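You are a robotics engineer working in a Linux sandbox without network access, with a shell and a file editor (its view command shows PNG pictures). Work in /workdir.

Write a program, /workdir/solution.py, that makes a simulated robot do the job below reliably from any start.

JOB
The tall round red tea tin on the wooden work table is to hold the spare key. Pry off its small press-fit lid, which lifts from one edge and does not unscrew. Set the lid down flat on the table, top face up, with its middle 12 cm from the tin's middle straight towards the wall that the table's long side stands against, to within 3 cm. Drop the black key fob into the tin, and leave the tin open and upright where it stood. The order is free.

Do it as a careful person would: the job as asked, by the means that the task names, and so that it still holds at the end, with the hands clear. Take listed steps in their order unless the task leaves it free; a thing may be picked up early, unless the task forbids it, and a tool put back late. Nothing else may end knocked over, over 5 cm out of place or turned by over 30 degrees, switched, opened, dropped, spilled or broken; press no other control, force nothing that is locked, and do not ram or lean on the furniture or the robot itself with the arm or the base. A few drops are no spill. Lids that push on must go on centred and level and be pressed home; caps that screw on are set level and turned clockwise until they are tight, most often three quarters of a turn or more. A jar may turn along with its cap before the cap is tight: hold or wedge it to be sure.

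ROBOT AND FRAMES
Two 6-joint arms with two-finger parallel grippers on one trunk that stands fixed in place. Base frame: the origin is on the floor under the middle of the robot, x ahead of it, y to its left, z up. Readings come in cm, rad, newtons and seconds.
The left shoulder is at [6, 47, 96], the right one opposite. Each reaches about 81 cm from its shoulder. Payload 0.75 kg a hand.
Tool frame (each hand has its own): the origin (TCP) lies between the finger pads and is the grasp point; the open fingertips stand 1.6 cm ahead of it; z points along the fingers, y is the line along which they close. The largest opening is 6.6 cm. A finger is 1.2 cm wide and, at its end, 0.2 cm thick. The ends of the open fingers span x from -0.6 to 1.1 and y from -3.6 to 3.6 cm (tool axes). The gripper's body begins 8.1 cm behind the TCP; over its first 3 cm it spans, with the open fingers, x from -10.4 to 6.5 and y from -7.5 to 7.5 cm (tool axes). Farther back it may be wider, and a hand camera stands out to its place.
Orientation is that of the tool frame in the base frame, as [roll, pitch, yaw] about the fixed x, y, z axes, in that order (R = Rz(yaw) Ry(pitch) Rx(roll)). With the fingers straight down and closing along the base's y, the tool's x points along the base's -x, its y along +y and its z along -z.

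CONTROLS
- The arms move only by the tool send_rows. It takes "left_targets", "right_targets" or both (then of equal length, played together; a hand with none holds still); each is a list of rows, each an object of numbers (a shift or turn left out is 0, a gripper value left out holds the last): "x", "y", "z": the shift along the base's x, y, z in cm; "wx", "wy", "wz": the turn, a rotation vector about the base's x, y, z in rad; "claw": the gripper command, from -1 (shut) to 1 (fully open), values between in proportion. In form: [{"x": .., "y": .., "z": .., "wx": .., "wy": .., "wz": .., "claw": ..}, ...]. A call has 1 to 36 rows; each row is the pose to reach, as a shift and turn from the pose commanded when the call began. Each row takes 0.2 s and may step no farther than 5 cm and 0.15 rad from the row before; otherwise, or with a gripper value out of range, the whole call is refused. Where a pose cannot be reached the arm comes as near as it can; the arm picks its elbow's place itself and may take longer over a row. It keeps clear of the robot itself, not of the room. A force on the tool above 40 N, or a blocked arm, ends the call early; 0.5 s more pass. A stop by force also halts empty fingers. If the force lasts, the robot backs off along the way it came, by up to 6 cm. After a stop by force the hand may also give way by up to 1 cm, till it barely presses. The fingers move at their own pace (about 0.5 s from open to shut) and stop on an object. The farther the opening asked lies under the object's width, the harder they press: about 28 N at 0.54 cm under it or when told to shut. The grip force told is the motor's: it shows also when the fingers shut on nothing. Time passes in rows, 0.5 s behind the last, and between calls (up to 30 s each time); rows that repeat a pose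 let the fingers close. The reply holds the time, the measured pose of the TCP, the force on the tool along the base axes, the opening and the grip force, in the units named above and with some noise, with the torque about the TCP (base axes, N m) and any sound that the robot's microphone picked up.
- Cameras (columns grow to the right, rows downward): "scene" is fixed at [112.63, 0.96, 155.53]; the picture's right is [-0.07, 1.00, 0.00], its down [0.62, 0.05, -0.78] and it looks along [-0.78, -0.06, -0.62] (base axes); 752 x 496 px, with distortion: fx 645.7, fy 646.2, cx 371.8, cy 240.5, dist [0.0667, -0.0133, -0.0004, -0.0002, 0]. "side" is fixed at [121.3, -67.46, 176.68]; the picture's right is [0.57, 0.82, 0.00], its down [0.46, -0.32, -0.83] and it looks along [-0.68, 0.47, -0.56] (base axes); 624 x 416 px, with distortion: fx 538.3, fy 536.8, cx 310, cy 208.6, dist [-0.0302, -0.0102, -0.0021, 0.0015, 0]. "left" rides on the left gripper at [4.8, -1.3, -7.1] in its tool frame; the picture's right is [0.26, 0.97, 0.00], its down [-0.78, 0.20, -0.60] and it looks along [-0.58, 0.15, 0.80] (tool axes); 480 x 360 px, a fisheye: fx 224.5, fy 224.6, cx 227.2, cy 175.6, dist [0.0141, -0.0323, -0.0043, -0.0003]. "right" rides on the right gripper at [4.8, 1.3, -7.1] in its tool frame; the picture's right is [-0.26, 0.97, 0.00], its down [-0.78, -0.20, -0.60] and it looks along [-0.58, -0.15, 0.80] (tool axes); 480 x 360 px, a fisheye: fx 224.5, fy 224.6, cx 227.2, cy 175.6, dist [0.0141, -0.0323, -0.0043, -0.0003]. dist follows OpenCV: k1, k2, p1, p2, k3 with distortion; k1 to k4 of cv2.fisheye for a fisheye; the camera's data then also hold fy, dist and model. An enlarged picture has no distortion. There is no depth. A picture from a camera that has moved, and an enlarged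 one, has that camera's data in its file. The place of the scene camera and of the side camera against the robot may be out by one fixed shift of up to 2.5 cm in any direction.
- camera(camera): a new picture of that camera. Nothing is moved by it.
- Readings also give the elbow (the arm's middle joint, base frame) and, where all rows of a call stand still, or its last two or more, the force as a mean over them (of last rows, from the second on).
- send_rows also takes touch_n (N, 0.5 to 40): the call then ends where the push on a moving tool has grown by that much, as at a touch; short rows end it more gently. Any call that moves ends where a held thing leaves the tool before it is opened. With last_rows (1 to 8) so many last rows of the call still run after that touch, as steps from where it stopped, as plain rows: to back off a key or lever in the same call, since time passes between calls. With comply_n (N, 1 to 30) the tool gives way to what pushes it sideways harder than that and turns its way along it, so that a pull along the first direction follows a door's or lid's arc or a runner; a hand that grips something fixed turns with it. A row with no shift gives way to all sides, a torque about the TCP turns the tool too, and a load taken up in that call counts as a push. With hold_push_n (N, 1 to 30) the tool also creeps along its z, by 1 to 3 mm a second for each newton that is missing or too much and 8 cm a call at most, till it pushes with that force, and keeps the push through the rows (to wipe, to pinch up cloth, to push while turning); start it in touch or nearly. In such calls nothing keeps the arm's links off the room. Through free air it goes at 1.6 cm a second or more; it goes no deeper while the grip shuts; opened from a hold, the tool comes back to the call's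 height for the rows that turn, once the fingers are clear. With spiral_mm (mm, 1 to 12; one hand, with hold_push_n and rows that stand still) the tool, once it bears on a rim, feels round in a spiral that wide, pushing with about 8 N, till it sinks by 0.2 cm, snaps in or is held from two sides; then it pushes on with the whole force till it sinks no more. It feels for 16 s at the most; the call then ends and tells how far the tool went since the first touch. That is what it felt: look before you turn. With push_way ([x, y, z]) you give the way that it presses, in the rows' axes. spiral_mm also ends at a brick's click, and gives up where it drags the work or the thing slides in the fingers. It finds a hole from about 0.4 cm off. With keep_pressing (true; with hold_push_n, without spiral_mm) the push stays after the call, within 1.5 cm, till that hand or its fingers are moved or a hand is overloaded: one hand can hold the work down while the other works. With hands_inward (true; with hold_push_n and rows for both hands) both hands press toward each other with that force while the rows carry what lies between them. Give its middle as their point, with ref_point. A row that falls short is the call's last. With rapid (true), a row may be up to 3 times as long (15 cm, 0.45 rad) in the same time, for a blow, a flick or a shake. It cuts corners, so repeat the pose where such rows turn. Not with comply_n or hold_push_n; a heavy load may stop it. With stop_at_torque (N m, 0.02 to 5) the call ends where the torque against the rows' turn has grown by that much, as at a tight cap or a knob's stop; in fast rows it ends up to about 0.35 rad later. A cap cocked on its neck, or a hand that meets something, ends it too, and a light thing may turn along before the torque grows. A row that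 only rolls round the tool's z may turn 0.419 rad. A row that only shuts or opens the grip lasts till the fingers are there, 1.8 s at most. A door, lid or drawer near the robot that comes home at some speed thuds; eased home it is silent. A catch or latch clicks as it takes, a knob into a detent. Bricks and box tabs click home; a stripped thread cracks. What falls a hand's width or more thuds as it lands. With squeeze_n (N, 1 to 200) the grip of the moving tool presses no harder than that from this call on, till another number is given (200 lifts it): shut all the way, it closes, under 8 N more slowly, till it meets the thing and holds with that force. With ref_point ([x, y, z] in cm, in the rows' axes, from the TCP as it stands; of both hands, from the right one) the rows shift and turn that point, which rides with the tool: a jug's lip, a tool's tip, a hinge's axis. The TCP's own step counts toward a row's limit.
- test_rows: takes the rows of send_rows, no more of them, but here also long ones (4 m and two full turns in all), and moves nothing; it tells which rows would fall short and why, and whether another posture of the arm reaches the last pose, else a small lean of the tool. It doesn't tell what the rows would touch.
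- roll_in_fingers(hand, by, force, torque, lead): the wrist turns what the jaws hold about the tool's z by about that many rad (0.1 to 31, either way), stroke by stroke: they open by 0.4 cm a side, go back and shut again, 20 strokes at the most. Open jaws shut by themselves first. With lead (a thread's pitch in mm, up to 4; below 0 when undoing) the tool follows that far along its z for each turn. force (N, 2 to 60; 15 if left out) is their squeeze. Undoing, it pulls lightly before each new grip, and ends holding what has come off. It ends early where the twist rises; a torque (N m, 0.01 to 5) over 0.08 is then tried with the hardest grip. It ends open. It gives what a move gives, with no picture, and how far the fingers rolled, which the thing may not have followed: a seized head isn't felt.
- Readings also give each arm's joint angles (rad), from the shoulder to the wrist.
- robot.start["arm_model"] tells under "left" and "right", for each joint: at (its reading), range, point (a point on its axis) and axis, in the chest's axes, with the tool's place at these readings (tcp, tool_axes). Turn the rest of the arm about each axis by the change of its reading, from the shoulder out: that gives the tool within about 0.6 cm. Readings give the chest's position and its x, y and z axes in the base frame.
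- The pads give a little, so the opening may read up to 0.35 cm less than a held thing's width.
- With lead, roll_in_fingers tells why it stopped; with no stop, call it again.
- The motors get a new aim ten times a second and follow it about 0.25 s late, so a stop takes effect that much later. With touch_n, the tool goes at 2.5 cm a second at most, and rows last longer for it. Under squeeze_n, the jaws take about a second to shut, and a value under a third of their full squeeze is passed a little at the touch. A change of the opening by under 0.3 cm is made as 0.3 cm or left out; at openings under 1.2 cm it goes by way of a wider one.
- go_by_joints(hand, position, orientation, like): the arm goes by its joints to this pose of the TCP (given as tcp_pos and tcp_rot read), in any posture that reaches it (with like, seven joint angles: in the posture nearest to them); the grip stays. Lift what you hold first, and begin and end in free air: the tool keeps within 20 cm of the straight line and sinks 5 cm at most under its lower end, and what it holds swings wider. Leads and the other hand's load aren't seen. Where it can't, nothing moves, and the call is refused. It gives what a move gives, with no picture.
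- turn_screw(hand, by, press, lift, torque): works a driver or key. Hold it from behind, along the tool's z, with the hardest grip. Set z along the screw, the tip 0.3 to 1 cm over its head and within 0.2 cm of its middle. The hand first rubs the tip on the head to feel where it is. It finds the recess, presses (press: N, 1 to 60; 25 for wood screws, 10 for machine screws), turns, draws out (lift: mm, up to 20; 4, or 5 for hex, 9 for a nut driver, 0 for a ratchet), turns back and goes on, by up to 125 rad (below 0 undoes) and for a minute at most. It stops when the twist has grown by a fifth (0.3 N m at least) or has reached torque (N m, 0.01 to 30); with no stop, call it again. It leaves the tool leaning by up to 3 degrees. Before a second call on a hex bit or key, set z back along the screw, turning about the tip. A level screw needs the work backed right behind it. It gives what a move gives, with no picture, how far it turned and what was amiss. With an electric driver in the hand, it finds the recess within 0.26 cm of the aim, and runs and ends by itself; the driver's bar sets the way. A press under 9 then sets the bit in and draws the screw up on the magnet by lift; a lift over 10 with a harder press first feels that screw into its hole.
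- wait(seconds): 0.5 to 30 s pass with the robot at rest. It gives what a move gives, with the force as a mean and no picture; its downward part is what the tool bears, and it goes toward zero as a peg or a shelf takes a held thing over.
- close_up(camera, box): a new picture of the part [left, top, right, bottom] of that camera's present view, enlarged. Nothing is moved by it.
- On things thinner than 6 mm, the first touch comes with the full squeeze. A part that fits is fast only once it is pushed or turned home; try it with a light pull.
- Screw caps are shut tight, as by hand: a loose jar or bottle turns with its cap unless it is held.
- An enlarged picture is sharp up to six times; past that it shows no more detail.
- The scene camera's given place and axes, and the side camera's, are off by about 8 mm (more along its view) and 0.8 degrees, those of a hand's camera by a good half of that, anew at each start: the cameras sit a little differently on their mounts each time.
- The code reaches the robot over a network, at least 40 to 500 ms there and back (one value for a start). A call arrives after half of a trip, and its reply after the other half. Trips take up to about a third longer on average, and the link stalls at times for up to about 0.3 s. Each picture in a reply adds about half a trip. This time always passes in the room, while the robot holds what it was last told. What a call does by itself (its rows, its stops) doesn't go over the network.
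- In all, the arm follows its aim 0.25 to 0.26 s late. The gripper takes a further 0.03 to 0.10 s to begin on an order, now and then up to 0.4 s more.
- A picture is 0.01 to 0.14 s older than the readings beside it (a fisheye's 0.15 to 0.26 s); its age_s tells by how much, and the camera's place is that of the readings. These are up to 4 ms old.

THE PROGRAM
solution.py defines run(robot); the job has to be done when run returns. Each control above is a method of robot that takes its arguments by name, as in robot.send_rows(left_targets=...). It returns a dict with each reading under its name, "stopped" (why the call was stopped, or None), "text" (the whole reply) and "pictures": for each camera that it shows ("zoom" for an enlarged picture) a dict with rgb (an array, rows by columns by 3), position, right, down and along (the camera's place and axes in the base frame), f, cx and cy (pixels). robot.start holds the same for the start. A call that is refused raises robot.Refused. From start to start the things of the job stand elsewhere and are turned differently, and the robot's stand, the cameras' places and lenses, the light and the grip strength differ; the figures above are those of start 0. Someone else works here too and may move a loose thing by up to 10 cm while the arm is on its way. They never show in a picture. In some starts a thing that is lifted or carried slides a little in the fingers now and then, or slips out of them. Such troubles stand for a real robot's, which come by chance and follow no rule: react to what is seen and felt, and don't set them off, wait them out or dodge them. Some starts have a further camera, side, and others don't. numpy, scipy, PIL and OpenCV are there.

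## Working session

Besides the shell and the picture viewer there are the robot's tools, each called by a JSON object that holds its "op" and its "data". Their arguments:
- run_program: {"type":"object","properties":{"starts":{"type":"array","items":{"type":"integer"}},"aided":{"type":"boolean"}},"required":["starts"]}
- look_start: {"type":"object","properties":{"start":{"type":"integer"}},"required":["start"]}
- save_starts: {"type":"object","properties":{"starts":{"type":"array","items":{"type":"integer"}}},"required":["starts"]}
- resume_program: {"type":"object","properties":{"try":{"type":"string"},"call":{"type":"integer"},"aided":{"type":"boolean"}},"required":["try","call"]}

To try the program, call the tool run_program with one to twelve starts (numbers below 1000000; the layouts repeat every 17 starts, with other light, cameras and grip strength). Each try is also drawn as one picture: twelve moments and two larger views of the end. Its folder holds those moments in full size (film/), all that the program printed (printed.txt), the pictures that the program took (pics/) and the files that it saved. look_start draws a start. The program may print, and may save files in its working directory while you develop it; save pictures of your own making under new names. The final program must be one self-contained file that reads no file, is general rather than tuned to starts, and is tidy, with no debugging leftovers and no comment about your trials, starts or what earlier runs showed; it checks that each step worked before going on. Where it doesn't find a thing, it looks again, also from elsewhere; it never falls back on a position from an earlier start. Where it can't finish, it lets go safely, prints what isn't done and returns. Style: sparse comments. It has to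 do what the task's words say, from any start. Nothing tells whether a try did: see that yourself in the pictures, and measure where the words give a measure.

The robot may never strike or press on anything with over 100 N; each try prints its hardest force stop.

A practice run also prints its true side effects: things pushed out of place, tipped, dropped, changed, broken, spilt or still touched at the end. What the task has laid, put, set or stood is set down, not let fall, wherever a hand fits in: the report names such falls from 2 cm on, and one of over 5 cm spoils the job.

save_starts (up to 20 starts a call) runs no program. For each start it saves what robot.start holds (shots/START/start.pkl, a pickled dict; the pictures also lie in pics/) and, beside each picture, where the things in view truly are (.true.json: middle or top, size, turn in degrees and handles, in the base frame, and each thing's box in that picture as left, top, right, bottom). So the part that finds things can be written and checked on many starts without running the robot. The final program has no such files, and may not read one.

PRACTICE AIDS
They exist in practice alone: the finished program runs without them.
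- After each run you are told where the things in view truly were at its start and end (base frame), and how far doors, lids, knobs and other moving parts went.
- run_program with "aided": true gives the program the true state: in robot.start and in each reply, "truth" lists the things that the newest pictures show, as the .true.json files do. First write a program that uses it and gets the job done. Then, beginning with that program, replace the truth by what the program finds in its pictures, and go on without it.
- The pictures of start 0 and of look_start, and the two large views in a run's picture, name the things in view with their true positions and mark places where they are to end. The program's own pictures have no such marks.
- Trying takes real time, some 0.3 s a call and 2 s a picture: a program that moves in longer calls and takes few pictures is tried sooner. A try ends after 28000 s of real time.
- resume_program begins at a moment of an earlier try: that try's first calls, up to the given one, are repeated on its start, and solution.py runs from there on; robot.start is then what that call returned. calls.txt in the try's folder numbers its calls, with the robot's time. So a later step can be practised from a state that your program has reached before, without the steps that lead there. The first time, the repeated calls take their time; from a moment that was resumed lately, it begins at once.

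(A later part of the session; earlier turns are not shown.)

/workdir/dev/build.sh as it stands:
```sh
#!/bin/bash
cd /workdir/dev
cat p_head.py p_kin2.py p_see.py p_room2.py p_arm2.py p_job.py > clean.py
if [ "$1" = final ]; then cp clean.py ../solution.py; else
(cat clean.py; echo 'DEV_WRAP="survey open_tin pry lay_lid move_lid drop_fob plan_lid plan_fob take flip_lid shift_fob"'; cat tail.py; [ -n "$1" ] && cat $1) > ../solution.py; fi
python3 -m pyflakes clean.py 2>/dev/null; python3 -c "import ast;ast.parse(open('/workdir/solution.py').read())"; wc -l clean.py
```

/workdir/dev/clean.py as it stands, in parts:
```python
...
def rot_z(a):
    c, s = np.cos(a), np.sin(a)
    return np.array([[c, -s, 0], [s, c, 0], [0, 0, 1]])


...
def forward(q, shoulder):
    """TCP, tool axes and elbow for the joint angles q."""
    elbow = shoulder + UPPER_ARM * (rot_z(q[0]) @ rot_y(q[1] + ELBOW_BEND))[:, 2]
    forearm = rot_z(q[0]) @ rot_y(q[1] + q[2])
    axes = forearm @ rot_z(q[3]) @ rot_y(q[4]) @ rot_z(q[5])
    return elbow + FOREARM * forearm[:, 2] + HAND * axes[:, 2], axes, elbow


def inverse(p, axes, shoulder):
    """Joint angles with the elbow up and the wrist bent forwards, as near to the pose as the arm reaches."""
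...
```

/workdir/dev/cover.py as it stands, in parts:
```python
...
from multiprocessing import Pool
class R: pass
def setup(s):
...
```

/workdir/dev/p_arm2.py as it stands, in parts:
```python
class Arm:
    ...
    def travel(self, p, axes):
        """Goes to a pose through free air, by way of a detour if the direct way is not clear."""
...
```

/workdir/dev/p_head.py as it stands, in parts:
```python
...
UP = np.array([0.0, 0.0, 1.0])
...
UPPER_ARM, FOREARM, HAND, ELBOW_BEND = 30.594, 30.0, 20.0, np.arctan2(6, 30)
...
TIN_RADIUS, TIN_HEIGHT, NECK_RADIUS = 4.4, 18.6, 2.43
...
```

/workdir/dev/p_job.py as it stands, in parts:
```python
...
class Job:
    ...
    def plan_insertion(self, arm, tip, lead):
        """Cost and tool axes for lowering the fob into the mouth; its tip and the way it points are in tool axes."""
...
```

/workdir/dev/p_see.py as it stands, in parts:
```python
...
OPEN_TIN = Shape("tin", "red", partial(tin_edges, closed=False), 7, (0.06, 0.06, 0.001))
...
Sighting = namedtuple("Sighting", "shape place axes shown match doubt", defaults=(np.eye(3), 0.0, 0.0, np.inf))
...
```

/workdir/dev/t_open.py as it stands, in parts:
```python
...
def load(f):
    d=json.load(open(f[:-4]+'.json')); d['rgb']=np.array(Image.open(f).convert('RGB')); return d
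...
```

```bash
cd /workdir; awk '/ drop_fob$/{p=1} p' runs/018_start46/log.txt | grep -v -e "  pic" -e "fit wood" | sed 's/T\[[-0-9., ]*\] y[-0-9]* t[0-9]* L\[[-0-9., ]*\] y[-0-9]* t[0-9]*//' | cut -c1-200 | head -95
```

```text
  50   58.5 drop_fob
  50   58.5 plan_fob
  50   58.5 plan_fob -> ('left', array([3.14, 0.5 , 1.  ]), ()) 0.1s
  50   58.5 take
  51   71.4   rows l 36 [ 13.17 -42.57 -25.51]  -> [42.41  5.09 90.09] [ 3.04 -0.41  0.19] F [-11.  15.   0.] o 6.6  
  52   73.0   rows l 4 [-3.26 -5.95 -3.03]  -> [39.31 -0.8  87.12] [ 3.11 -0.48 -0.19] F [-9. 17.  2.] o 6.6  
  53   73.0   fit fob [46.17 -1.22 78.16] moved [ 1.08  1.12 -0.18] up [-0.   -0.06  1.  ] s 1.00 m 1.00 d 0.14
  54   75.9   rows l 6 [ 3.56  0.13 -5.13]  -> [42.46 -0.97 81.76] [-3.07 -0.48 -0.24] F [-12.  20.   1.] o 6.6  
  55   75.9   fit fob [46.05 -1.48 78.41] moved [-0.13 -0.27  0.25] up [-0.   -0.08  1.  ] s 1.00 m 1.00 d 0.03
  56   78.2   rows l 3 [ 1.71 -0.33 -1.65]  -> [44.26 -1.41 80.12] [-3.05 -0.48 -0.25] F [-13.  24.   2.] o 6.6  
  57   78.2   fit fob [45.97 -1.58 78.42] moved [-0.07 -0.1   0.  ] up [-0.01 -0.08  1.  ] s 1.00 m 1.00 d 0.02
  58   80.0   rows l 1 [ 0.07 -0.15 -0.31]  -> [44.3  -1.44 79.88] [-3.05 -0.48 -0.25] F [-14.  20.   3.] o 6.6   F[46.6, -3.1, 78.7] y-12 t0
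  59   81.0   rows l 1 [-0.    0.   -0.35]  -> [44.45 -1.67 79.74] [-3.06 -0.49 -0.24] F [ 0. -4.  4.] o 6.6   F[46.6, -3.1, 78.7] y-12 t0
  60   82.1   rows l 1 [-0.    0.01 -0.35]  -> [44.5  -1.71 79.58] [-3.07 -0.49 -0.24] F [ 3. -7.  5.] o 6.6   F[46.6, -3.1, 78.7] y-12 t0
  61   83.2   rows l 1 [ 0.    0.01 -0.35]  -> [44.49 -1.64 79.31] [-3.07 -0.49 -0.24] F [ 3. -6.  4.] o 6.6   F[46.6, -3.1, 78.7] y-12 t0
  62   84.2   rows l 1 [-0.01  0.01 -0.35]  -> [44.5  -1.66 79.29] [-3.07 -0.49 -0.24] F [-6.  8.  9.] o 6.57   F[46.6, -3.1, 78.7] y-12 t0
  63   85.3   rows l 1 [-0.01  0.01 -0.35]  -> [44.53 -1.71 79.27] [-3.07 -0.5  -0.24] F [-5.  4. 12.] o 6.53   F[46.6, -3.1, 78.7] y-12 t0
  64   86.3   rows l 1 [ 0.46 -0.67  3.55]  -> [44.57 -1.75 79.51] [-3.07 -0.49 -0.24] F [-5.  8. -5.] o 6.6   F[46.6, -3.1, 78.7] y-12 t0
  65   87.5   rows l 1 [-0.   0.   0.2]  -> [44.55 -1.72 79.56] [-3.06 -0.49 -0.25] F [-0. -1. -7.] o 6.6  
  66   89.2   rows l 3 [0 0 0] -1 -> [44.65 -1.78 79.69] [-3.06 -0.5  -0.25] F [  8. -15.   0.] o 3.3  
  67   90.9   rows l 4 [-0.05  0.02  4.07]  -> [44.62 -1.67 83.05] [-3.06 -0.49 -0.25] F [ -3.   3. -10.] o 3.3   F[46.6, -3.0, 82.2] y-12 t0
  68   90.9   fit fob [45.98 -1.5  81.86] moved [0.12 0.34 0.11] up [-0.   -0.08  1.  ] s 0.90 m 0.99 d 0.03
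  69   98.3   rows l 36 [11.3  15.98 32.87]  -> [ 55.33   8.45 112.42] [2.3  0.3  1.97] F [-2.  3.  1.] o 3.3   F[56.1, 9.8, 107.7] y88 t62
  69   98.3 set_down
  70  104.9   rows l 27 [-10.83 -10.49 -30.25]  -> [44.49 -1.46 82.57] [-3.05 -0.48 -0.26] F [ 4. -6.  5.] o 3.3  
  71  106.4   rows l 2 [ 0.51 -0.83  4.65]  -> [44.57 -1.8  83.87] [-3.05 -0.49 -0.26] F [ 4. -5. -7.] o 3.3  
  72  107.9   rows l 3 [-0.04  0.76 -5.38]  -> [44.6  -1.85 81.79] [-3.06 -0.5  -0.26] F [ 2. -7.  4.] o 3.3  
  73  109.0   rows l 1 [-0.    0.01 -0.35]  -> [44.67 -1.75 81.5 ] [-3.06 -0.5  -0.26] F [ 2. -6.  5.] o 3.3   F[46.6, -3.1, 80.6] y-12 t0
  74  110.1   rows l 1 [-0.01  0.01 -0.35]  -> [44.63 -1.72 81.02] [-3.07 -0.51 -0.24] F [ 3. -7.  6.] o 3.3   F[46.6, -3.0, 80.2] y-12 t1
  75  111.2   rows l 1 [-0.01  0.01 -0.35]  -> [44.66 -1.71 80.74] [-3.07 -0.51 -0.24] F [ 3. -6.  4.] o 3.3   F[46.6, -3.0, 79.9] y-12 t1
  76  112.3   rows l 1 [-0.    0.01 -0.35]  -> [44.67 -1.7  80.36] [-3.07 -0.51 -0.24] F [ 3. -6.  5.] o 3.3   F[46.7, -3.0, 79.5] y-12 t1
  77  113.4   rows l 1 [-0.    0.01 -0.35]  -> [44.66 -1.61 80.01] [-3.07 -0.51 -0.24] F [ 4. -6.  4.] o 3.3   F[46.6, -2.9, 79.1] y-12 t1
  78  114.5   rows l 1 [-0.01  0.01 -0.35]  -> [44.69 -1.61 79.69] [-3.07 -0.51 -0.25] F [ 3. -6.  5.] o 3.3   F[46.7, -2.9, 78.8] y-12 t1
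  79  115.5   rows l 1 [-0.    0.01 -0.35]  -> [44.76 -1.63 79.68] [-3.07 -0.51 -0.25] F [ 4. -8.  6.] o 3.3   F[46.7, -3.0, 78.8] y-12 t1
  80  116.6   rows l 1 [-0.01  0.01 -0.35]  -> [44.81 -1.68 79.69] [-3.08 -0.52 -0.25] F [ 0. -1.  9.] o 3.3   F[46.8, -3.0, 78.8] y-12 t1
  81  117.9   rows l 1 [ 0.47 -0.72  3.59]  -> [44.74 -1.51 79.71] [-3.06 -0.51 -0.25] F [-0. -1. -8.] o 3.3   F[46.7, -2.8, 78.9] y-12 t1
  82  119.9   rows l 3 [0 0 0] 1 -> [44.76 -1.49 79.8 ] [-3.06 -0.51 -0.25] F [-4.  7.  1.] o 6.6  
  83  122.2   rows l 6 [-0.04  0.01  6.15]  -> [44.81 -1.78 85.6 ] [-3.08 -0.51 -0.25] F [-3.  4. -8.] o 6.6  
  84  130.3   rows l 36 [-6.8  43.71 32.21]  -> [ 39.28  41.04 120.53] [ 3.02 -0.01  2.45] F [16. -4. 13.] o 6.6  
  85  133.6   rows l 12 [-9.17  5.86 -4.65]  -> [ 29.64  47.24 116.6 ] [ 3.13  0.01 -3.13] F [11.  2. 10.] o 6.6  
  85  133.6 survey
  87  133.6   fit tin [61.43 17.15 96.59] moved [ 0.24  0.39 -0.01] up [0.01 0.   1.  ] s 1.00 m 0.73 d 0.19
  87  133.6   fit tin [61.41 17.13 96.58] moved [ 0.23  0.36 -0.02] up [0.01 0.01 1.  ] s 1.00 m 0.97 d 0.17
  88  133.6   fit tin [61.41 17.12 96.6 ] moved [-0.01 -0.02 -0.  ] up [0.01 0.   1.  ] s 1.00 m 0.96 d 0.17
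  90  133.6   fit lid [40.13 40.79 78.85] moved [ 0.02 -0.13 -0.25] up [0.01 0.01 1.  ] s 1.00 m 1.00 d 0.24
  91  133.6   fit fob [45.22 -2.05 78.36] moved [ 0.22  0.45 -0.39] up [0.01 0.02 1.  ] s 1.00 m 1.00 d 0.23
  91  133.6   fit fob- [45.14 -2.25 78.64] moved [ 0.14  0.25 -0.11] up [-0.  0.  1.] s 1.00 m 1.00 d 0.27
  91  133.6 survey -> tin [61.41 17.13 96.6 ] lid [40.13 40.79 78.85] goal [61.49 29.13 79.1 ] fob [45.22 -2.05 78.36] wall [0.01 1.  ] 70 |  F[46.7, -2.8, 78.7] y-12 t0
  91  133.6 drop_fob
  91  133.6 plan_fob
  91  133.6 plan_fob -> ('left', array([3.14, 0.4 , 1.  ]), ()) 0.1s
  91  133.6 take
  92  146.8   rows l 36 [ 13.24 -43.95 -27.06]  -> [42.26  3.63 89.01] [ 3.09 -0.32  0.08] F [-11.  16.   0.] o 6.6  
  93  148.3   rows l 3 [-2.1  -4.37 -1.5 ]  -> [40.35 -0.8  87.32] [ 3.11 -0.38 -0.19] F [-11.  18.   0.] o 6.6  
  94  148.3   fit fob [46.08 -0.91 78.16] moved [ 0.86  1.13 -0.2 ] up [ 0.   -0.07  1.  ] s 1.00 m 1.00 d 0.08
  95  151.1   rows l 5 [ 2.82  0.29 -5.09]  -> [42.94 -0.68 82.32] [-3.07 -0.38 -0.24] F [-14.  22.   1.] o 6.6  
  96  151.1   fit fob [46.01 -1.19 78.34] moved [-0.07 -0.28  0.19] up [-0.   -0.09  1.  ] s 1.00 m 1.00 d 0.03
  97  153.5   rows l 3 [ 1.3  -0.35 -2.19]  -> [44.2  -0.98 80.04] [-3.05 -0.38 -0.25] F [-15.  23.   2.] o 6.6  
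  98  153.5   fit fob [46.   -1.31 78.39] moved [-0.01 -0.12  0.04] up [-0.   -0.08  1.  ] s 1.00 m 1.00 d 0.02
  99  155.5   rows l 1 [ 0.03 -0.08 -0.34]  -> [44.34 -1.05 79.76] [-3.05 -0.39 -0.25] F [-6.  8.  3.] o 6.6   F[46.7, -2.8, 78.7] y-12 t0
 100  156.5   rows l 1 [-0.    0.01 -0.35]  -> [44.38 -1.12 79.59] [-3.06 -0.39 -0.24] F [ 3. -4.  3.] o 6.6   F[46.7, -2.8, 78.7] y-12 t0
 101  157.6   rows l 1 [-0.01  0.01 -0.35]  -> [44.43 -1.19 79.56] [-3.06 -0.39 -0.24] F [ 4. -6.  5.] o 6.6   F[46.7, -2.8, 78.7] y-12 t0
 102  158.7   rows l 1 [-0.01  0.01 -0.35]  -> [44.41 -1.18 79.35] [-3.06 -0.39 -0.24] F [ 4. -8.  8.] o 6.57   F[46.7, -2.8, 78.7] y-12 t0
 103  159.8   rows l 1 [ 0.52 -0.77  3.76]  -> [44.52 -1.25 79.61] [-3.06 -0.4  -0.24] F [-3.  3. -8.] o 6.6   F[46.7, -2.8, 78.7] y-12 t0
 104  161.0   rows l 1 [-0.   0.   0.2]  -> [44.55 -1.41 80.1 ] [-3.07 -0.4  -0.24] F [ 3. -6. -7.] o 6.6  
 105  162.8   rows l 3 [0 0 0] -1 -> [44.59 -1.37 80.22] [-3.07 -0.4  -0.24] F [ 14. -23.  -0.] o 3.3  
 106  164.5   rows l 4 [-0.08  0.06  3.99]  -> [44.52 -1.34 83.78] [-3.06 -0.4  -0.24] F [-2.  4. -9.] o 3.3   F[46.7, -2.6, 82.4] y-12 t0
 107  164.5   fit fob [45.95 -1.13 82.02] moved [0.08 0.37 0.09] up [ 0.   -0.08  1.  ] s 0.91 m 1.00 d 0.03
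 108  167.8   rows l 36 [10.69 15.05 31.17]  -> [45.86 -2.81 89.6 ] [-3.11 -0.44 -0.13] F [ 3. -4.  2.] o 0.0 stopped in row 5 (left hand): the held thing left the tool; the commanded pose is now the 
 108  167.8 drop_fob TROUBLE the left arm stopped: stopped in row 5 (left hand): the held thing left the tool; the commanded pose is now the measured one
 109  170.1   rows l 3 [0 0 0] 1 -> [45.9  -2.77 89.61] [-3.11 -0.44 -0.13] F [  6. -10.   3.] o 6.57  
 110  178.2   rows l 36 [-13.87  48.81  26.67]  -> [ 32.76  45.58 117.33] [ 3.1  -0.    2.98] F [11. -2.  9.] o 6.57  
 111  179.4   rows l 2 [-2.76  1.4  -1.36]  -> [ 29.82  47.04 116.13] [3.14 0.   3.14] F [11. -0.  8.] o 6.57  
 111  179.4 survey
 113  179.4   fit tin [61.43 17.16 96.6 ] moved [ 0.23  0.37 -0.  ] up [0.01 0.   1.  ] s 1.00 m 0.73 d 0.19
 113  179.4   fit tin [61.42 17.14 96.59] moved [ 0.22  0.35 -0.01] up [0.01 0.01 1.  ] s 1.00 m 0.96 d 0.17
 114  179.4   fit tin [61.42 17.13 96.6 ] moved [-0.   -0.01 -0.  ] up [0.01 0.01 1.  ] s 1.00 m 0.96 d 0.17
 116  179.4   fit lid [40.14 40.83 78.82] moved [ 0.02 -0.11 -0.28] up [0.01 0.01 1.  ] s 1.00 m 0.99 d 0.24
 117  179.4   fit fob [43.38 -3.25 78.35] moved [ 0.13  0.5  -0.4 ] up [0.02 0.02 1.  ] s 1.00 m 1.00 d 0.24
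 117  179.4   fit fob- [43.31 -3.44 78.6 ] moved [ 0.06  0.31 -0.15] up [-0. -0.  1.] s 1.00 m 0.98 d 0.27
 117  179.4 survey -> tin [61.42 17.14 96.6 ] lid [40.14 40.83 78.82] goal [61.49 29.14 79.1 ] fob [43.38 -3.25 78.35] wall [0.01 1.  ] 70 |  F[44.9, -3.7, 78.7] y3 t0
 117  179.4 drop_fob
 117  179.4 plan_fob
 117  179.4 plan_fob -> ('left', array([0. , 0.5, 1. ]), ()) 0.2s
 117  179.4 take
 118  193.5   rows l 36 [  8.9  -49.07 -29.02]  -> [38.07 -1.29 86.75] [ 3.13 -0.44  0.17] F [-9. 21.  1.] o 6.57  
 119  194.5   rows l 1 [-0.67 -2.14  0.39]  -> [37.43 -3.63 87.01] [ 3.12 -0.48  0.07] F [-10.  22.  -0.] o 6.57  
 120  194.5   fit fob [44.4  -2.1  78.49] moved [1.02 1.16 0.15] up [ 0.   -0.06  1.  ] s 1.00 m 1.00 d 0.09
 121  197.5   rows l 5 [ 3.65  1.13 -4.73]  -> [40.83 -2.67 82.28] [-3.08 -0.5   0.02] F [-12.  26.   1.] o 6.57  
 122  197.5   fit fob [44.26 -2.4  78.56] moved [-0.14 -0.31  0.07] up [ 0.   -0.08  1.  ] s 1.00 m 1.00 d 0.03
 123  200.0   rows l 3 [ 1.58 -0.02 -2.03]  -> [42.48 -2.65 80.23] [-3.05 -0.49  0.01] F [-15.  28.   2.] o 6.57  
 124  200.0   fit fob [44.19 -2.53 78.55] moved [-0.06 -0.13 -0.01] up [-0.   -0.08  1.  ] s 1.00 m 1.00 d 0.02
 125  202.1   rows l 1 [ 0.06 -0.19 -0.34]  -> [42.59 -2.84 79.84] [-3.05 -0.49  0.01] F [-15.  29.   2.] o 6.57   F[44.9, -3.7, 78.7] y3 t0
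 126  203.2   rows l 1 [-0.    0.01 -0.35]  -> [42.67 -2.9  79.7 ] [-3.05 -0.5   0.01] F [  4. -10.   3.] o 6.57   F[44.9, -3.7, 78.7] y3 t0
 127  204.2   rows l 1 [-0.    0.01 -0.35]  -> [42.67 -2.85 79.46] [-3.06 -0.5   0.01] F [  7. -15.   5.] o 6.53   F[44.9, -3.7, 78.7] y3 t0
```

```bash
cd /workdir; grep -v -e "  pic" -e "  rows" runs/018_start44/log.txt | awk '/ drop_fob$/{p=1} p' | cut -c1-170 | head -30
```

```text
  50   57.4 drop_fob
  50   57.4 plan_fob
  50   57.4 plan_fob -> ('right', array([3.14, 0.2 , 0.  ]), ()) 0.1s
  50   57.4 take
  53   66.0   fit fob [ 41.87 -17.73  78.28] moved [-0.47 -0.79 -0.01] up [ 0.02 -0.01  1.  ] s 1.00 m 1.00 d 0.16
  53   66.0   fit wood True 64 [0.19 0.24 0.26]
  55   68.3   fit fob [ 41.85 -17.69  78.47] moved [-0.02  0.04  0.2 ] up [ 0.03 -0.    1.  ] s 1.00 m 1.00 d 0.03
  57   70.1   fit fob [ 41.96 -17.7   78.54] moved [ 0.11 -0.01  0.07] up [ 0.03 -0.    1.  ] s 1.00 m 1.00 d 0.03
  66   79.0   fit fob [ 41.87 -17.77  82.05] moved [-0.04  0.08  0.1 ] up [0.04 0.01 1.  ] s 0.88 m 0.99 d 0.03
  70   89.5   fit fob [ 56.88   3.91 104.53] moved [ 0.5   0.75 -0.03] up [-0.35 -0.92 -0.17] s 0.82 m 0.44 d 0.07
  70   89.5   fit fob [ 56.71   3.89 104.56] moved [ 0.33  0.72 -0.  ] up [-0.3  -0.94 -0.16] s 0.83 m 0.40 d 0.07
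  70   89.5 drop_fob TROUBLE the fob is not where it was
  71   91.8 set_down
  83  117.3 survey
  85  117.3   fit tin [56.12  3.14 96.59] moved [-1.26 -0.6  -0.01] up [-0.01  0.    1.  ] s 1.00 m 0.80 d 0.14
  85  117.3   fit tin [56.12  3.09 96.6 ] moved [-1.26 -0.65  0.  ] up [-0.01 -0.    1.  ] s 1.00 m 0.99 d 0.12
  86  117.3   fit tin [56.12  3.09 96.61] moved [-0.    0.    0.01] up [-0.01 -0.    1.  ] s 1.00 m 0.99 d 0.12
  88  117.3   fit lid [64.08 11.81 78.92] moved [-0.13 -0.12 -0.18] up [0.   0.01 1.  ] s 0.84 m 0.99 d 0.19
  88  117.3   fit wood True 46 [0.26 0.28 0.3 ]
  89  117.3   fit fob [ 42.72 -16.63  78.28] moved [-0.03  0.12 -0.47] up [-0.02  0.01  1.  ] s 1.00 m 1.00 d 0.22
  89  117.3   fit fob- [ 42.81 -16.77  78.59] moved [ 0.06 -0.02 -0.16] up [-0. -0.  1.] s 1.00 m 0.99 d 0.26
  89  117.3   fit wood True 64 [0.25 0.26 0.29]
  89  117.3 survey -> tin [56.12  3.09 96.6 ] lid [64.08 11.81 78.92] goal [64.56 11.62 79.1 ] fob [ 42.72 -16.63  78.28] wall [0.7  0.71] 94 | T[55.9, 2.5, 87.3] y135 t0
  89  117.3 drop_fob
  89  117.3 plan_fob
  89  117.3 plan_fob -> ('right', array([0. , 0.2, 0. ]), ()) 0.1s
  89  117.3 take
  92  126.3   fit fob [ 42.25 -17.39  78.34] moved [-0.47 -0.76  0.06] up [ 0.02 -0.01  1.  ] s 1.00 m 1.00 d 0.16
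  92  126.3   fit wood True 64 [0.19 0.22 0.26]
  94  128.4   fit fob [ 42.28 -17.37  78.5 ] moved [0.02 0.03 0.17] up [ 0.03 -0.    1.  ] s 1.00 m 1.00 d 0.03
```

```bash
cd /workdir; f=runs/018_start46/log.txt; awk '$1>=30 && $1<=50' $f | grep -v -e "fit wood" | cut -c1-250; echo; awk '$1>=128' $f | grep -e TROUBLE -e "stopped" -e " plan_.*->" -e "survey ->" -e heard -e "rows l 36" -e "[0-9] [a-z_]*$" | grep -v -e "take$" -e "plan_...$" -e "survey$" | sed 's/T\[[-0-9., ]*\] y[-0-9]* t[0-9]* //' | cut -c1-210
```

```text
  30   33.6   rows l 2 [-0.06  0.05 -0.5 ]  -> [61.53 16.97 96.24] [3.04 0.69 2.33] F [17. -5. 26.] o 5.35  T[61.6, 16.8, 87.3] y-179 t0 L[61.6, 16.8, 95.9] y-178 t0 F[46.6, -3.1, 78.7] y-12 t0
  31   35.0   rows l 2 [-0.15 -0.01  0.  ]  -> [61.42 16.94 96.16] [3.   0.68 2.3 ] F [16. -5. 24.] o 5.38  T[61.6, 16.8, 87.3] y-179 t0 L[61.5, 16.8, 95.9] y-177 t0 F[46.6, -3.1, 78.7] y-12 t0
  32   36.3   rows l 2 [-0.05  0.01  0.  ]  -> [61.32 16.89 96.11] [2.96 0.68 2.27] F [20. -6. 24.] o 5.41  T[61.5, 16.8, 87.3] y-178 t1 L[61.4, 16.7, 95.9] y-177 t1 F[46.6, -3.1, 78.7] y-12 t0
  33   37.6   rows l 2 [0.04 0.04 0.  ]  -> [61.22 16.76 96.08] [2.93 0.68 2.26] F [18. -6. 25.] o 5.41  T[61.4, 16.7, 87.4] y-178 t1 L[61.3, 16.6, 96.0] y-176 t1 F[46.6, -3.1, 78.7] y-12 t0
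  34   38.9   rows l 2 [0.13 0.17 0.  ]  -> [61.13 16.53 96.12] [2.9  0.68 2.25] F [17. -8. 25.] o 5.41  T[61.4, 16.6, 87.4] y-178 t2 L[61.2, 16.3, 96.0] y-176 t2 F[46.6, -3.1, 78.7] y-12 t0
  35   40.1   rows l 2 [0.22 0.39 0.  ]  -> [61.06 16.37 96.13] [2.89 0.68 2.25] F [ 13. -10.  26.] o 5.41  T[61.3, 16.5, 87.5] y-177 t3 L[61.1, 16.1, 96.1] y-175 t3 F[46.6, -3.1, 78.7] y-12 t0
  36   41.4   rows l 2 [0.28 0.55 0.  ]  -> [61.03 16.52 96.14] [2.87 0.69 2.23] F [ 12. -11.  22.] o 5.45  heard: pop T[61.3, 16.6, 87.4] y-177 t2 L[61.1, 16.3, 96.0] y-175 t4 F[46.6, -3.1, 78.7] y-12 t0
  37   43.9   rows l 8 [ 0.49 -1.27  4.5 ]  -> [61.34 17.04 96.39] [3.06 0.6  2.31] F [-22.  10.  -1.] o 5.35  T[61.5, 16.9, 87.3] y-177 t0 L[61.4, 16.8, 96.1] y-178 t2 F[46.6, -3.1, 78.7] y-12 t0
  38   45.4   rows l 3 [-0.13  0.05  2.99]  -> [61.38 16.94 97.49] [3.07 0.59 2.32] F [-6.  4. -8.] o 5.35  T[61.5, 16.9, 87.3] y-177 t0 L[61.5, 16.7, 97.2] y-178 t2 F[46.6, -3.1, 78.7] y-12 t0
  39   46.8   rows l 2 [ 0.21  0.07 -0.39]  -> [61.38 16.9  99.04] [3.13 0.59 2.35] F [-24.  10.  -5.] o 5.35  
  40   46.8   pic close_up {'camera': 'left', 'box': [105, 0, 371, 206]} T[61.5, 16.9, 87.3] y-177 t0 L[61.5, 16.6, 98.7] y-178 t5 F[46.6, -3.1, 78.7] y-12 t0
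  40   46.8   fit tin [61.4  17.12 96.02] moved [-0.02  0.07 -0.01] up [ 0.03 -0.05  1.  ] s 0.71 m 0.92 d 0.03
  40   46.8 set_down
  41   50.4   rows l 21 [ -0.46  12.28 -14.66]  -> [ 60.92  21.97 104.2 ] [-3.12  0.56  2.2 ] F [-10.   1.  -5.] o 0.0 stopped in row 8 (left hand): the held thing left the tool; the commanded pose is now the measured one heard: thud 
  41   50.4 set_down TROUBLE the left arm stopped: stopped in row 8 (left hand): the held thing left the tool; the commanded pose is now the measured one
  41   50.4 open_tin TROUBLE the left arm stopped: stopped in row 8 (left hand): the held thing left the tool; the commanded pose is now the measured one
  42   52.6   rows l 3 [0 0 0] 1 -> [ 60.91  22.02 104.21] [-3.12  0.56  2.2 ] F [-18.   6.  -8.] o 6.6  
  43   57.2   rows l 18 [-31.36  25.09  11.96]  -> [ 30.06  46.88 117.25] [3.13 0.02 3.13] F [10. -1.  8.] o 6.6  
  44   58.5   rows l 2 [ 0.05  0.02 -1.25]  -> [ 29.81  47.01 116.07] [-3.14 -0.   -3.14] F [ 9. -1. 10.] o 6.6  
  44   58.5 survey
  45   58.5   pic camera {'camera': 'scene'} T[61.5, 16.9, 87.3] y-177 t0 L[40.2, 39.9, 79.1] y75 t0 F[46.6, -3.1, 78.7] y-12 t0
  46   58.5   pic close_up {'camera': 'scene', 'box': [395, 160, 527, 292]} T[61.5, 16.9, 87.3] y-177 t0 L[40.2, 39.9, 79.1] y75 t0 F[46.6, -3.1, 78.7] y-12 t0
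  46   58.5   fit tin [61.6  18.08 96.67] moved [0.21 0.31 0.07] up [0.01 0.   1.  ] s 1.00 m 0.74 d 0.19
  46   58.5   fit tin [61.59 18.06 96.67] moved [0.2  0.29 0.07] up [0.01 0.01 1.  ] s 1.00 m 0.97 d 0.17
  47   58.5   pic close_up {'camera': 'scene', 'box': [396, 163, 529, 295]} T[61.5, 16.9, 87.3] y-177 t0 L[40.2, 39.9, 79.1] y75 t0 F[46.6, -3.1, 78.7] y-12 t0
  47   58.5   fit tin [61.57 18.04 96.69] moved [0.17 0.93 0.09] up [0.01 0.   1.  ] s 1.00 m 0.97 d 0.17
  48   58.5   pic camera {'camera': 'scene'} T[61.5, 16.9, 87.3] y-177 t0 L[40.2, 39.9, 79.1] y75 t0 F[46.6, -3.1, 78.7] y-12 t0
  49   58.5   pic close_up {'camera': 'scene', 'box': [277, 188, 355, 267]} T[61.5, 16.9, 87.3] y-177 t0 L[40.2, 39.9, 79.1] y75 t0 F[46.6, -3.1, 78.7] y-12 t0
  49   58.5   fit lid [40.12 40.79 78.83] moved [ 0.02 -0.07 -0.27] up [0.01 0.01 1.  ] s 1.00 m 1.00 d 0.24
  50   58.5   pic close_up {'camera': 'scene', 'box': [337, 352, 448, 462]} T[61.5, 16.9, 87.3] y-177 t0 L[40.2, 39.9, 79.1] y75 t0 F[46.6, -3.1, 78.7] y-12 t0
  50   58.5   fit fob [45.09 -2.33 78.34] moved [ 0.09  0.42 -0.41] up [0.02 0.02 1.  ] s 1.00 m 1.00 d 0.23
  50   58.5   fit fob- [45.02 -2.54 78.64] moved [ 0.02  0.21 -0.11] up [-0.  0.  1.] s 1.00 m 1.00 d 0.26
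  50   58.5 survey -> tin [61.4  17.12 96.6 ] lid [40.12 40.79 78.83] goal [61.48 29.12 79.1 ] fob [45.09 -2.33 78.34] wall [0.01 1.  ] 70 | T[61.5, 16.9, 87.3] y-177 t0 L[40.2, 39.9, 79.1] y75 t0 F[46.6, -3.1, 78.7] y-12 t0
  50   58.5 drop_fob
  50   58.5 plan_fob
  50   58.5 plan_fob -> ('left', array([3.14, 0.5 , 1.  ]), ()) 0.1s
  50   58.5 take

 134  218.6   rows l 36 [ 8.42 19.4  36.89]  -> [ 51.3   11.48 118.3 ] [2.29 0.15 1.91] F [ 2. -2.  5.] o 3.27  L[40.2, 39.9, 79.1] y75 t0 F[53.1, 12.4, 111.4] y87 t55
 134  218.6 set_down
 135  221.4   rows l 23 [ -8.6  -14.79 -35.3 ]  -> [ 50.73   5.01 102.19] [ 2.53 -0.37  1.44] F [ 3. -6.  2.] o 3.27 stopped in row 9 (left hand): the force on the tool passed its limit at 40 N (the readings ar
 135  221.4 set_down TROUBLE the left arm stopped: stopped in row 9 (left hand): the force on the tool passed its limit at 40 N (the readings are from after the stop); the commanded pose is now the measured one
 135  221.4 set_down
 148  248.1   rows l 36 [-12.03  50.06  28.94]  -> [ 31.7   46.15 118.18] [ 3.09 -0.02  3.08] F [11. -2. 10.] o 6.57  
 155  249.2 survey -> tin [61.42 17.15 96.6 ] lid [40.14 40.83 78.83] goal [61.5  29.15 79.1 ] fob [43.33 -3.3  78.34] wall [0.01 1.  ] 70 | L[40.2, 39.9, 79.1] y75 t0 F[44.8, -3.8, 78.7] y3 t0
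 155  249.2 drop_fob
 155  249.2 plan_fob -> ('left', array([0. , 0.5, 1. ]), ()) 0.1s
 156  262.2   rows l 36 [  8.83 -48.96 -29.1 ]  -> [37.98 -1.15 86.61] [ 3.14 -0.44  0.15] F [-11.  21.  -0.] o 6.57  
 172  286.4   rows l 36 [ 8.95 19.66 37.87]  -> [ 51.49  11.15 117.58] [2.29 0.09 1.85] F [-3.  3.  2.] o 3.3  L[40.2, 39.9, 79.1] y75 t0 F[53.0, 12.5, 112.8] y80 t55
 172  286.4 set_down
 188  318.0   rows l 36 [-12.24  50.61  28.  ]  -> [ 31.54  46.19 117.86] [ 3.1  -0.01  3.08] F [11. -2.  9.] o 6.6  
 195  319.1 survey -> tin [61.43 17.16 96.6 ] lid [40.13 40.79 78.87] goal [61.5  29.16 79.1 ] fob [43.41 -3.48 78.35] wall [0.01 1.  ] 70 | L[40.2, 39.9, 79.1] y75 t0 F[44.9, -3.9, 78.7] y3 t0
 195  319.1 drop_fob
 195  319.1 plan_fob -> ('left', array([0. , 0.5, 1. ]), ()) 0.1s
 196  332.9   rows l 36 [  9.06 -49.44 -29.06]  -> [38.44 -1.9  86.54] [ 3.13 -0.44  0.15] F [-11.  24.   1.] o 6.6  
 213  359.9   rows l 36 [ 8.64 19.79 37.02]  -> [ 51.43  14.59 122.2 ] [2.33 0.48 2.21] F [-2.  1.  4.] o 3.3  L[40.2, 39.9, 79.1] y75 t0 F[53.1, 15.4, 115.7] y94 t70
 213  359.9 set_down
 226  389.9   rows l 36 [-12.2   50.28  28.13]  -> [ 31.48  46.07 117.85] [ 3.1  -0.02  3.07] F [12. -1.  9.] o 6.6  
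 233  391.0 survey -> tin [61.43 17.16 96.6 ] lid [40.14 40.84 78.83] goal [61.5  29.16 79.1 ] fob [43.4  -3.29 78.34] wall [0.01 1.  ] 70 | L[40.2, 39.9, 79.1] y75 t0 F[44.9, -3.7, 78.7] y4 t0
 233  391.0 drop_fob
 233  391.0 plan_fob -> ('left', array([0. , 0.5, 1. ]), ()) 0.1s
 234  404.4   rows l 36 [  9.1  -49.2  -28.88]  -> [38.27 -1.61 86.66] [ 3.13 -0.44  0.17] F [-10.  22.   1.] o 6.6  
 251  431.1   rows l 36 [ 8.79 19.84 37.15]  -> [ 51.79  13.77 121.01] [2.31 0.4  2.12] F [-1. -0.  3.] o 3.3  L[40.2, 39.9, 79.1] y75 t0 F[52.8, 15.1, 115.4] y96 t64
 251  431.1 set_down
 266  462.9   rows l 36 [-12.61  50.47  27.44]  -> [ 31.37  46.26 117.59] [ 3.1  -0.01  3.07] F [11. -2. 10.] o 6.6  
 273  464.0 survey -> tin [61.43 17.18 96.6 ] lid [40.15 40.85 78.83] goal [61.51 29.18 79.1 ] fob [43.65 -3.35 78.34] wall [0.01 1.  ] 70 | L[40.2, 39.9, 79.1] y75 t0 F[45.1, -3.8, 78.7] y4 t0
 273  464.0 drop_fob
 273  464.0 plan_fob -> ('left', array([0. , 0.5, 1. ]), ()) 0.1s
 274  477.2   rows l 36 [  9.38 -49.2  -29.03]  -> [38.72 -1.41 86.57] [ 3.13 -0.44  0.18] F [-11.  22.   1.] o 6.6  
 292  505.4   rows l 36 [ 8.27 20.14 36.85]  -> [ 51.74  14.91 122.53] [2.35 0.53 2.25] F [ 1. -1.  5.] o 3.3  L[40.2, 39.9, 79.1] y75 t0 F[52.9, 15.9, 117.4] y100 t69
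 292  505.4 set_down
 308  539.0   rows l 36 [-13.98  50.84  27.73]  -> [ 29.98  46.67 117.9 ] [ 3.11 -0.   -3.13] F [12. -2. 10.] o 6.57  
 315  540.3 survey -> tin [61.43 17.18 96.6 ] lid [40.14 40.81 78.87] goal [61.51 29.18 79.1 ] fob [43.65 -3.7  78.34] wall [0.01 1.  ] 70 | L[40.2, 39.9, 79.1] y75 t0 F[45.1, -4.1, 78.7] y5 t0
 315  540.3 move_lid
 315  540.3 plan_lid -> ('left', array([-1.83,  0.5 ,  0.  ]), (np.float64(-1.3089969389957472),)) 0.7s
 332  571.0 set_down
 359  612.6 survey -> tin [61.71 17.84 96.6 ] lid [61.08 30.49 77.87] goal [61.78 29.84 79.1 ] fob [43.7  -3.46 78.56] wall [0.01 1.  ] 70 | L[61.5, 29.4, 79.1] y107 t0 F[45.1, -4.1, 78.7] y5 t0
 371  626.4 survey -> tin [61.66 17.73 96.6 ] lid [60.97 30.48 77.96] goal [61.74 29.73 79.1 ] fob [43.67 -3.54 78.55] wall [0.01 1.  ] 70 | L[61.5, 29.4, 79.1] y107 t0 F[45.1, -4.1, 78.7] y5 t0
```

View /workdir/runs/018_start46/film.png

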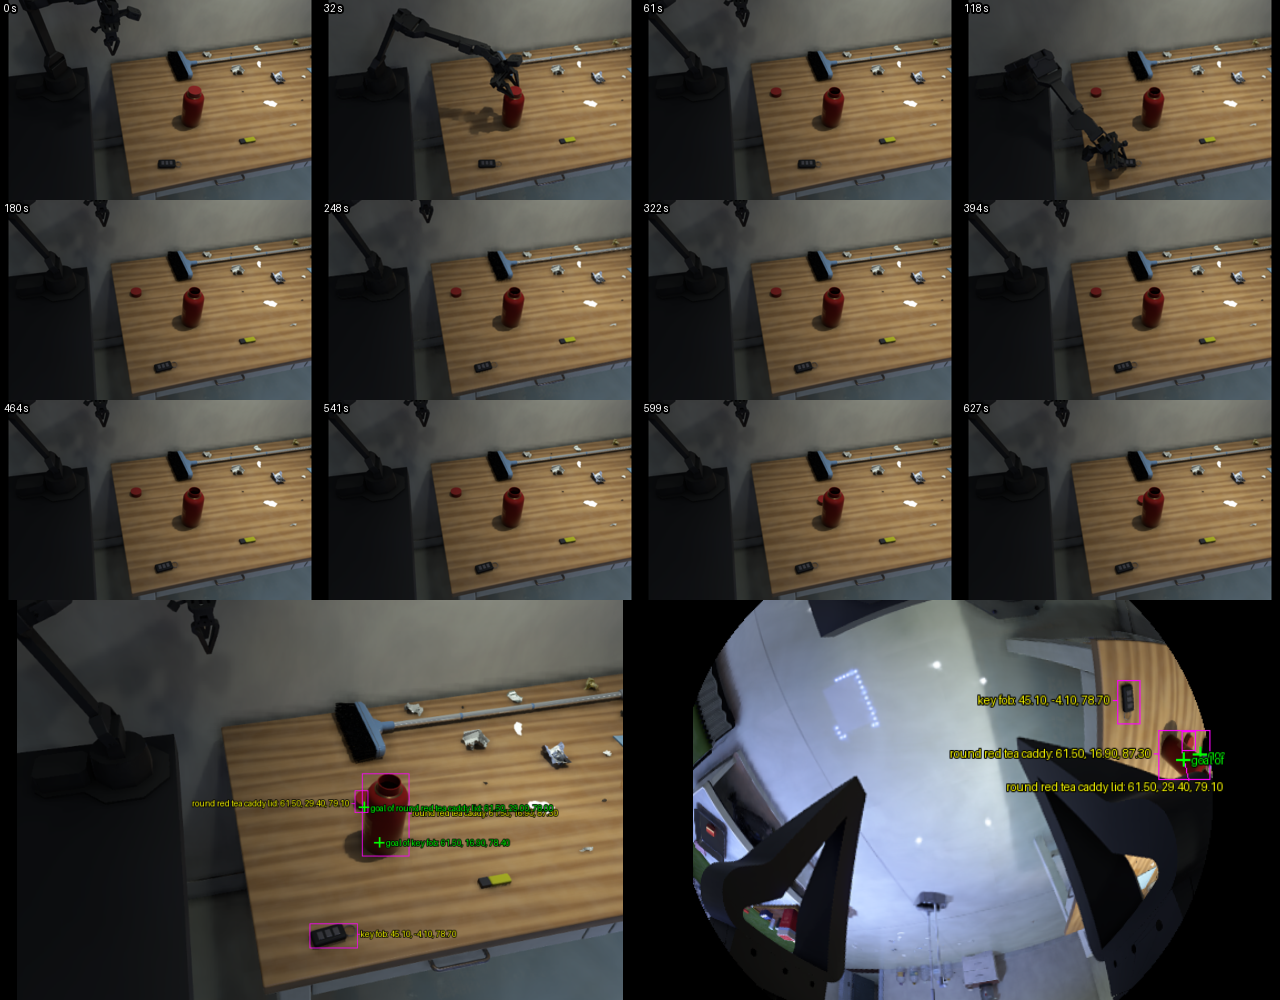

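```bash
cd /workdir; sed -n 68,72p runs/018_start46/calls.txt | cut -c1-400; cat > /tmp/a.py <<'E'
import sys; sys.path.insert(0,'/workdir/dev')
from cover import *
np.set_printoptions(precision=2,suppress=True,linewidth=200)
j,T,F,yaw=setup(12); a=j.arms[0]
print(pickle.load(open('/workdir/shots/12/start.pkl','rb'))['arm_model']['left']['range'])
for p,e in (([44.62,-1.67,83.05],[-3.06,-0.49,-0.25]),([55.33,8.45,112.42],[2.3,.3,1.97]),([51.3,11.48,118.3],[2.29,.15,1.91]),([50.73,5.01,102.19],[2.53,-.37,1.44]),([51.43,14.59,122.2],[2.33,.48,2.21])):
    ax=Rotation.from_euler('xyz',e).as_matrix(); print(inverse(np.array(p),ax,a.shoulder), np.linalg.norm(p-HAND*ax[:,2]-a.shoulder))
j.tin=Sighting(OPEN_TIN,np.array([61.4,17.12,96.6])); j.room.posts={'tin':(j.tin.place,TIN_RADIUS,19)}
a.p=np.array([44.62,-1.67,83.05]); a.axes=Rotation.from_euler('xyz',[-3.06,-0.49,-0.25]).as_matrix(); a.q=inverse(a.p,a.axes,a.shoulder); a.opening=3.3
c=(np.array([45.98,-1.5,81.86])-a.p)@a.axes; lead=rot_z(np.radians(-14))[:,0]@a.axes
a.load=np.array([[*c+x*lead,1.8] for x in (-4.5,-2,0,2,4.5)])
cost,axes=j.plan_insertion(a,c+3.41*lead,lead); print(cost)
def fo(path,free=True):
    for q in path[::3]:
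        p,ax,_=forward(q,a.shoulder); print(q,p,np.linalg.norm(p-HAND*ax[:,2]-a.shoulder).round(1))
    sys.exit()
a.follow=fo
a.travel(j.tin.place+5*UP-axes@(c+3.41*lead),axes)
E
python3 /tmp/a.py
```

```text
68 91.3 s close_up
69 98.3 s send_rows
70 104.9 s send_rows
71 106.4 s send_rows
72 107.9 s send_rowsTraceback (most recent call last):
  File "/tmp/a.py", line 4, in <module>
    j,T,F,yaw=setup(12); a=j.arms[0]
              ~~~~~^^^^
  File "/workdir/dev/cover.py", line 11, in setup
    j=Job(r)
  File "/workdir/dev/clean.py", line 706, in __init__
    self.room, self.troubles = Room(), (Trouble, robot.Refused)
                                                 ^^^^^^^^^^^^^
AttributeError: 'R' object has no attribute 'Refused'
```

```bash
cd /workdir; sed -i 's/^class R: pass/class R: Refused=KeyError/' dev/cover.py; python3 /tmp/a.py
```

```text
[[-3.05433, 3.05433], [-1.81514, 1.22173], [0.0, 0.0], [0.03491, 3.10669], [-3.05433, 3.05433], [-1.8326, 2.19911], [-3.05433, 3.05433]]
[-1.02  0.92  0.95  0.47  1.02  2.15] 56.30298203331419
[-0.87  0.85  0.25  0.72  1.5   0.32] 60.5813324819388
[-0.9   0.73  0.25  0.75  1.66  0.53] 60.605336777417925
[-0.96  0.99  0.25  0.68  1.66  1.01] 60.6102701431303
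[-0.88  0.66  0.25  0.79  1.66  0.16] 60.582460026517055
0.0726869924018222
[-1.03  0.93  0.86  0.45  1.09  2.18] [44.91 -2.5  84.96] 57.3
[-1.02  0.93  0.75  0.46  1.18  2.06] [46.06 -2.6  88.56] 58.3
[-1.    0.9   0.75  0.49  1.19  1.83] [47.52 -1.61 91.09] 58.3
[-0.98  0.86  0.74  0.53  1.2   1.6 ] [48.89 -0.51 93.64] 58.4
[-0.96  0.83  0.74  0.56  1.21  1.37] [50.18  0.72 96.21] 58.4
[-0.95  0.79  0.73  0.59  1.23  1.13] [51.36  2.05 98.79] 58.4
[-0.93  0.76  0.73  0.63  1.24  0.9 ] [ 52.44   3.5  101.38] 58.5
[-0.91  0.73  0.72  0.66  1.25  0.67] [ 53.41   5.04 103.96] 58.5
[-0.89  0.69  0.72  0.7   1.26  0.43] [ 54.26   6.69 106.54] 58.5
[-0.87  0.66  0.71  0.73  1.27  0.2 ] [ 54.98   8.43 109.12] 58.6
[-0.86  0.63  0.71  0.77  1.29 -0.03] [ 55.57  10.27 111.68] 58.6
[-0.84  0.59  0.71  0.8   1.3  -0.27] [ 56.02  12.18 114.22] 58.7
[-0.82  0.56  0.7   0.83  1.31 -0.5 ] [ 56.33  14.17 116.73] 58.7
[-0.8   0.52  0.7   0.87  1.32 -0.73] [ 56.5   16.23 119.21] 58.7
[-0.78  0.49  0.69  0.9   1.34 -0.96] [ 56.51  18.36 121.65] 58.8
[-0.77  0.52  0.87  0.97  1.21 -1.14] [ 58.72  17.49 115.47] 57.2
[-0.75  0.54  1.05  1.03  1.08 -1.32] [ 59.98  17.07 108.68] 55.2
```

```bash
cd /workdir/dev; cat > x.py <<'E'

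def run(robot):
    j=Job(robot); a=j.arms[0]
    print("joints",robot.start["left_joint angles"],a.q)
    j.tin=Sighting(OPEN_TIN,np.array([61.4,17.12,96.6])); j.room.posts={'tin':(j.tin.place,TIN_RADIUS,19)}
    c=(np.array([45.98,-1.5,81.86])-a.p)@a.axes; lead=rot_z(np.radians(-14))[:,0]@a.axes
    a.load=np.array([[*c+x*lead,1.8] for x in (-4.5,-2,0,2,4.5)])
    cost,axes=j.plan_insertion(a,c+3.41*lead,lead)
    s0=robot.send_rows
    class W:
        def send_rows(s,**k):
            print(robot.test_rows(**k)["text"][:600])
            r=s0(**k); print(len(k["left_targets"]),k["left_targets"][-1]); print(r["text"][:900]); return r
    a.robot=W()
    a.travel(j.tin.place+5*UP-axes@(c+3.41*lead),axes)
E
./build.sh x.py
```

```text
1026 clean.py
```

{"op": "resume_program", "data": {"try": "018_start46", "call": 68, "aided": true}}

```text
start 46: the program crashed; ended at 98 s after 4 calls; force stops 0; side effects: key fob is still touched; picture: runs/019_start46/film.png
truly, at the start (base frame, cm): round red tea caddy middle [61.5, 17.0, 87.3], turned -180.0 degrees; round red tea caddy lid middle [61.5, 17.0, 95.9], turned -180.0 degrees; work table top [105.0, 40.5, 78.0], turned -180.0 degrees; key fob middle [46.6, -3.1, 78.7], turned -12.0 degrees; round caddy top [61.5, 17.0, 78.4], turned -180.0 degrees
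truly, at the end (base frame, cm): round red tea caddy middle [61.5, 16.9, 87.3], turned -177.0 degrees; round red tea caddy lid middle [40.2, 39.9, 79.1], turned 75.0 degrees; work table top [105.0, 40.5, 78.0], turned -180.0 degrees; key fob middle [54.9, 4.6, 103.5], turned 63.0 degrees; round caddy top [61.5, 16.9, 78.4], turned -177.0 degrees; small highlighter middle [81.2, 1.0, 78.6], turned -180.0 degrees; left work table drawer middle [70.7, 10.6, 66.2], slid to 0.0 (shut 0.0, open 33.0)
truly, parts that move: bristles turns from -50 (shut) to 50 (open) degrees: -0.9 at the start, -0.9 to -0.9 on the way, -0.9 at the end; bristles turns from -50 (shut) to 50 (open) degrees: 0 at the start, 0 to 0 on the way, 0 at the end; bristles turns from -50 (shut) to 50 (open) degrees: -0.9 at the start, -0.9 to -0.9 on the way, -0.9 at the end; bristles turns from -50 (shut) to 50 (open) degrees: 0 at the start, 0 to 0 on the way, 0 at the end; left work table drawer slides from 0 (shut) to 330 (open) mm: 0 at the start, 0 to 0 on the way, 0 at the end; bristles turns from -50 (shut) to 50 (open) degrees: -0.9 at the start, -0.9 to -0.9 on the way, -0.9 at the end; bristles turns from -50 (shut) to 50 (open) degrees: 0 at the start, 0 to 0 on the way, 0 at the end
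76, 1.016, -2.145] [-1.03  0.91  0.96  0.47  1.02  2.15]
left hand would fall short: row 21, 22, 23, 24, 25, 26, 27, 28, 29, 30, 31, 32, 33, 34, 35, 36 (row 21: the arm is stretched; short by 0.7 cm and 0.052 rad; no clear posture reaches the last pose from here; it does with the tool turned by [-0.035, -0.471, -0.227] rad about the base axes)
36 {'x': 11.43099398267455, 'y': 15.613494678937133, 'z': 34.11222222685795, 'wx': -1.9672052319797662, 'wy': -0.24534133297274777, 'wz': 2.1817530462530175}
time: 97.0
left_tcp_pos: [53.45, 3.38, 104.82]
left_tcp_rot: [2.367, -0.206, 1.475]
left_wrist_force: [4.7, -9.1, -1.3]
left_wrist_torque: [0.14, 0.35, 0.15]
left_opening: 3.3
left_grip_force: 31.3
left_joint angles: [0.935, 0.96, 0.0, 0.255, -0.67, 1.48, -0.909]
left_elbow: [22.6, 24.51, 108.32]
left hand out of reach, approached as far as the arm can: row 21 (row 21: the arm is stretched; short by 0.6 cm and 0.052 rad)
right_tcp_pos: [29.99, -47.0, 115.84]
right_tcp_rot: [-3.138, -0.009, -3.14]
right_wrist_force: [0.4, 0.4, 0.0]
right_wrist_torque: [0.03, -0.04, 0.0]
right_opening: 6.6
right_grip_force: 0.0
right_joint angles: [0.003, -0.335, 0.0, 1.583, -0.003, 1.904, -0.002]
right_elbow: [1.72, -46.99, 126.3]
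left joints allow a turn about the tool's z of: [2.094, -4.014]
chest position: [-0.01, 0.01, 96.0]
chest axes: [[1.0, 0.0, 0.0], [0.0, 1.0, 0.0], [0.0, 0.0, 1.0]]
every row is in reach
Traceback (most recent call last):
  File "solution.py", line 1106, in run
    a.travel(j.tin.place+5*UP-axes@(c+3.41*lead),axes)
    ~~~~~~~~^^^^^^^^^^^^^^^^^^^^^^^^^^^^^^^^^^^^^^^^^^
  File "solution.py", line 583, in travel
    self.follow(path)
    ~~~~~~~~~~~^^^^^^
  File "solution.py", line 524, in follow
    self.send(rows)
    ~~~~~~~~~^^^^^^
  File "solution.py", line 501, in send
    reply = self.robot.send_rows(**{self.hand + "_targets": rows}, **options)
  File "solution.py", line 1104, in send_rows
    r=s0(**k); print(len(k["left_targets"]),k["left_targets"][-1]); print(r["text"][:900]); return r
Refused: row 1 steps farther than a row can; nothing moved
```

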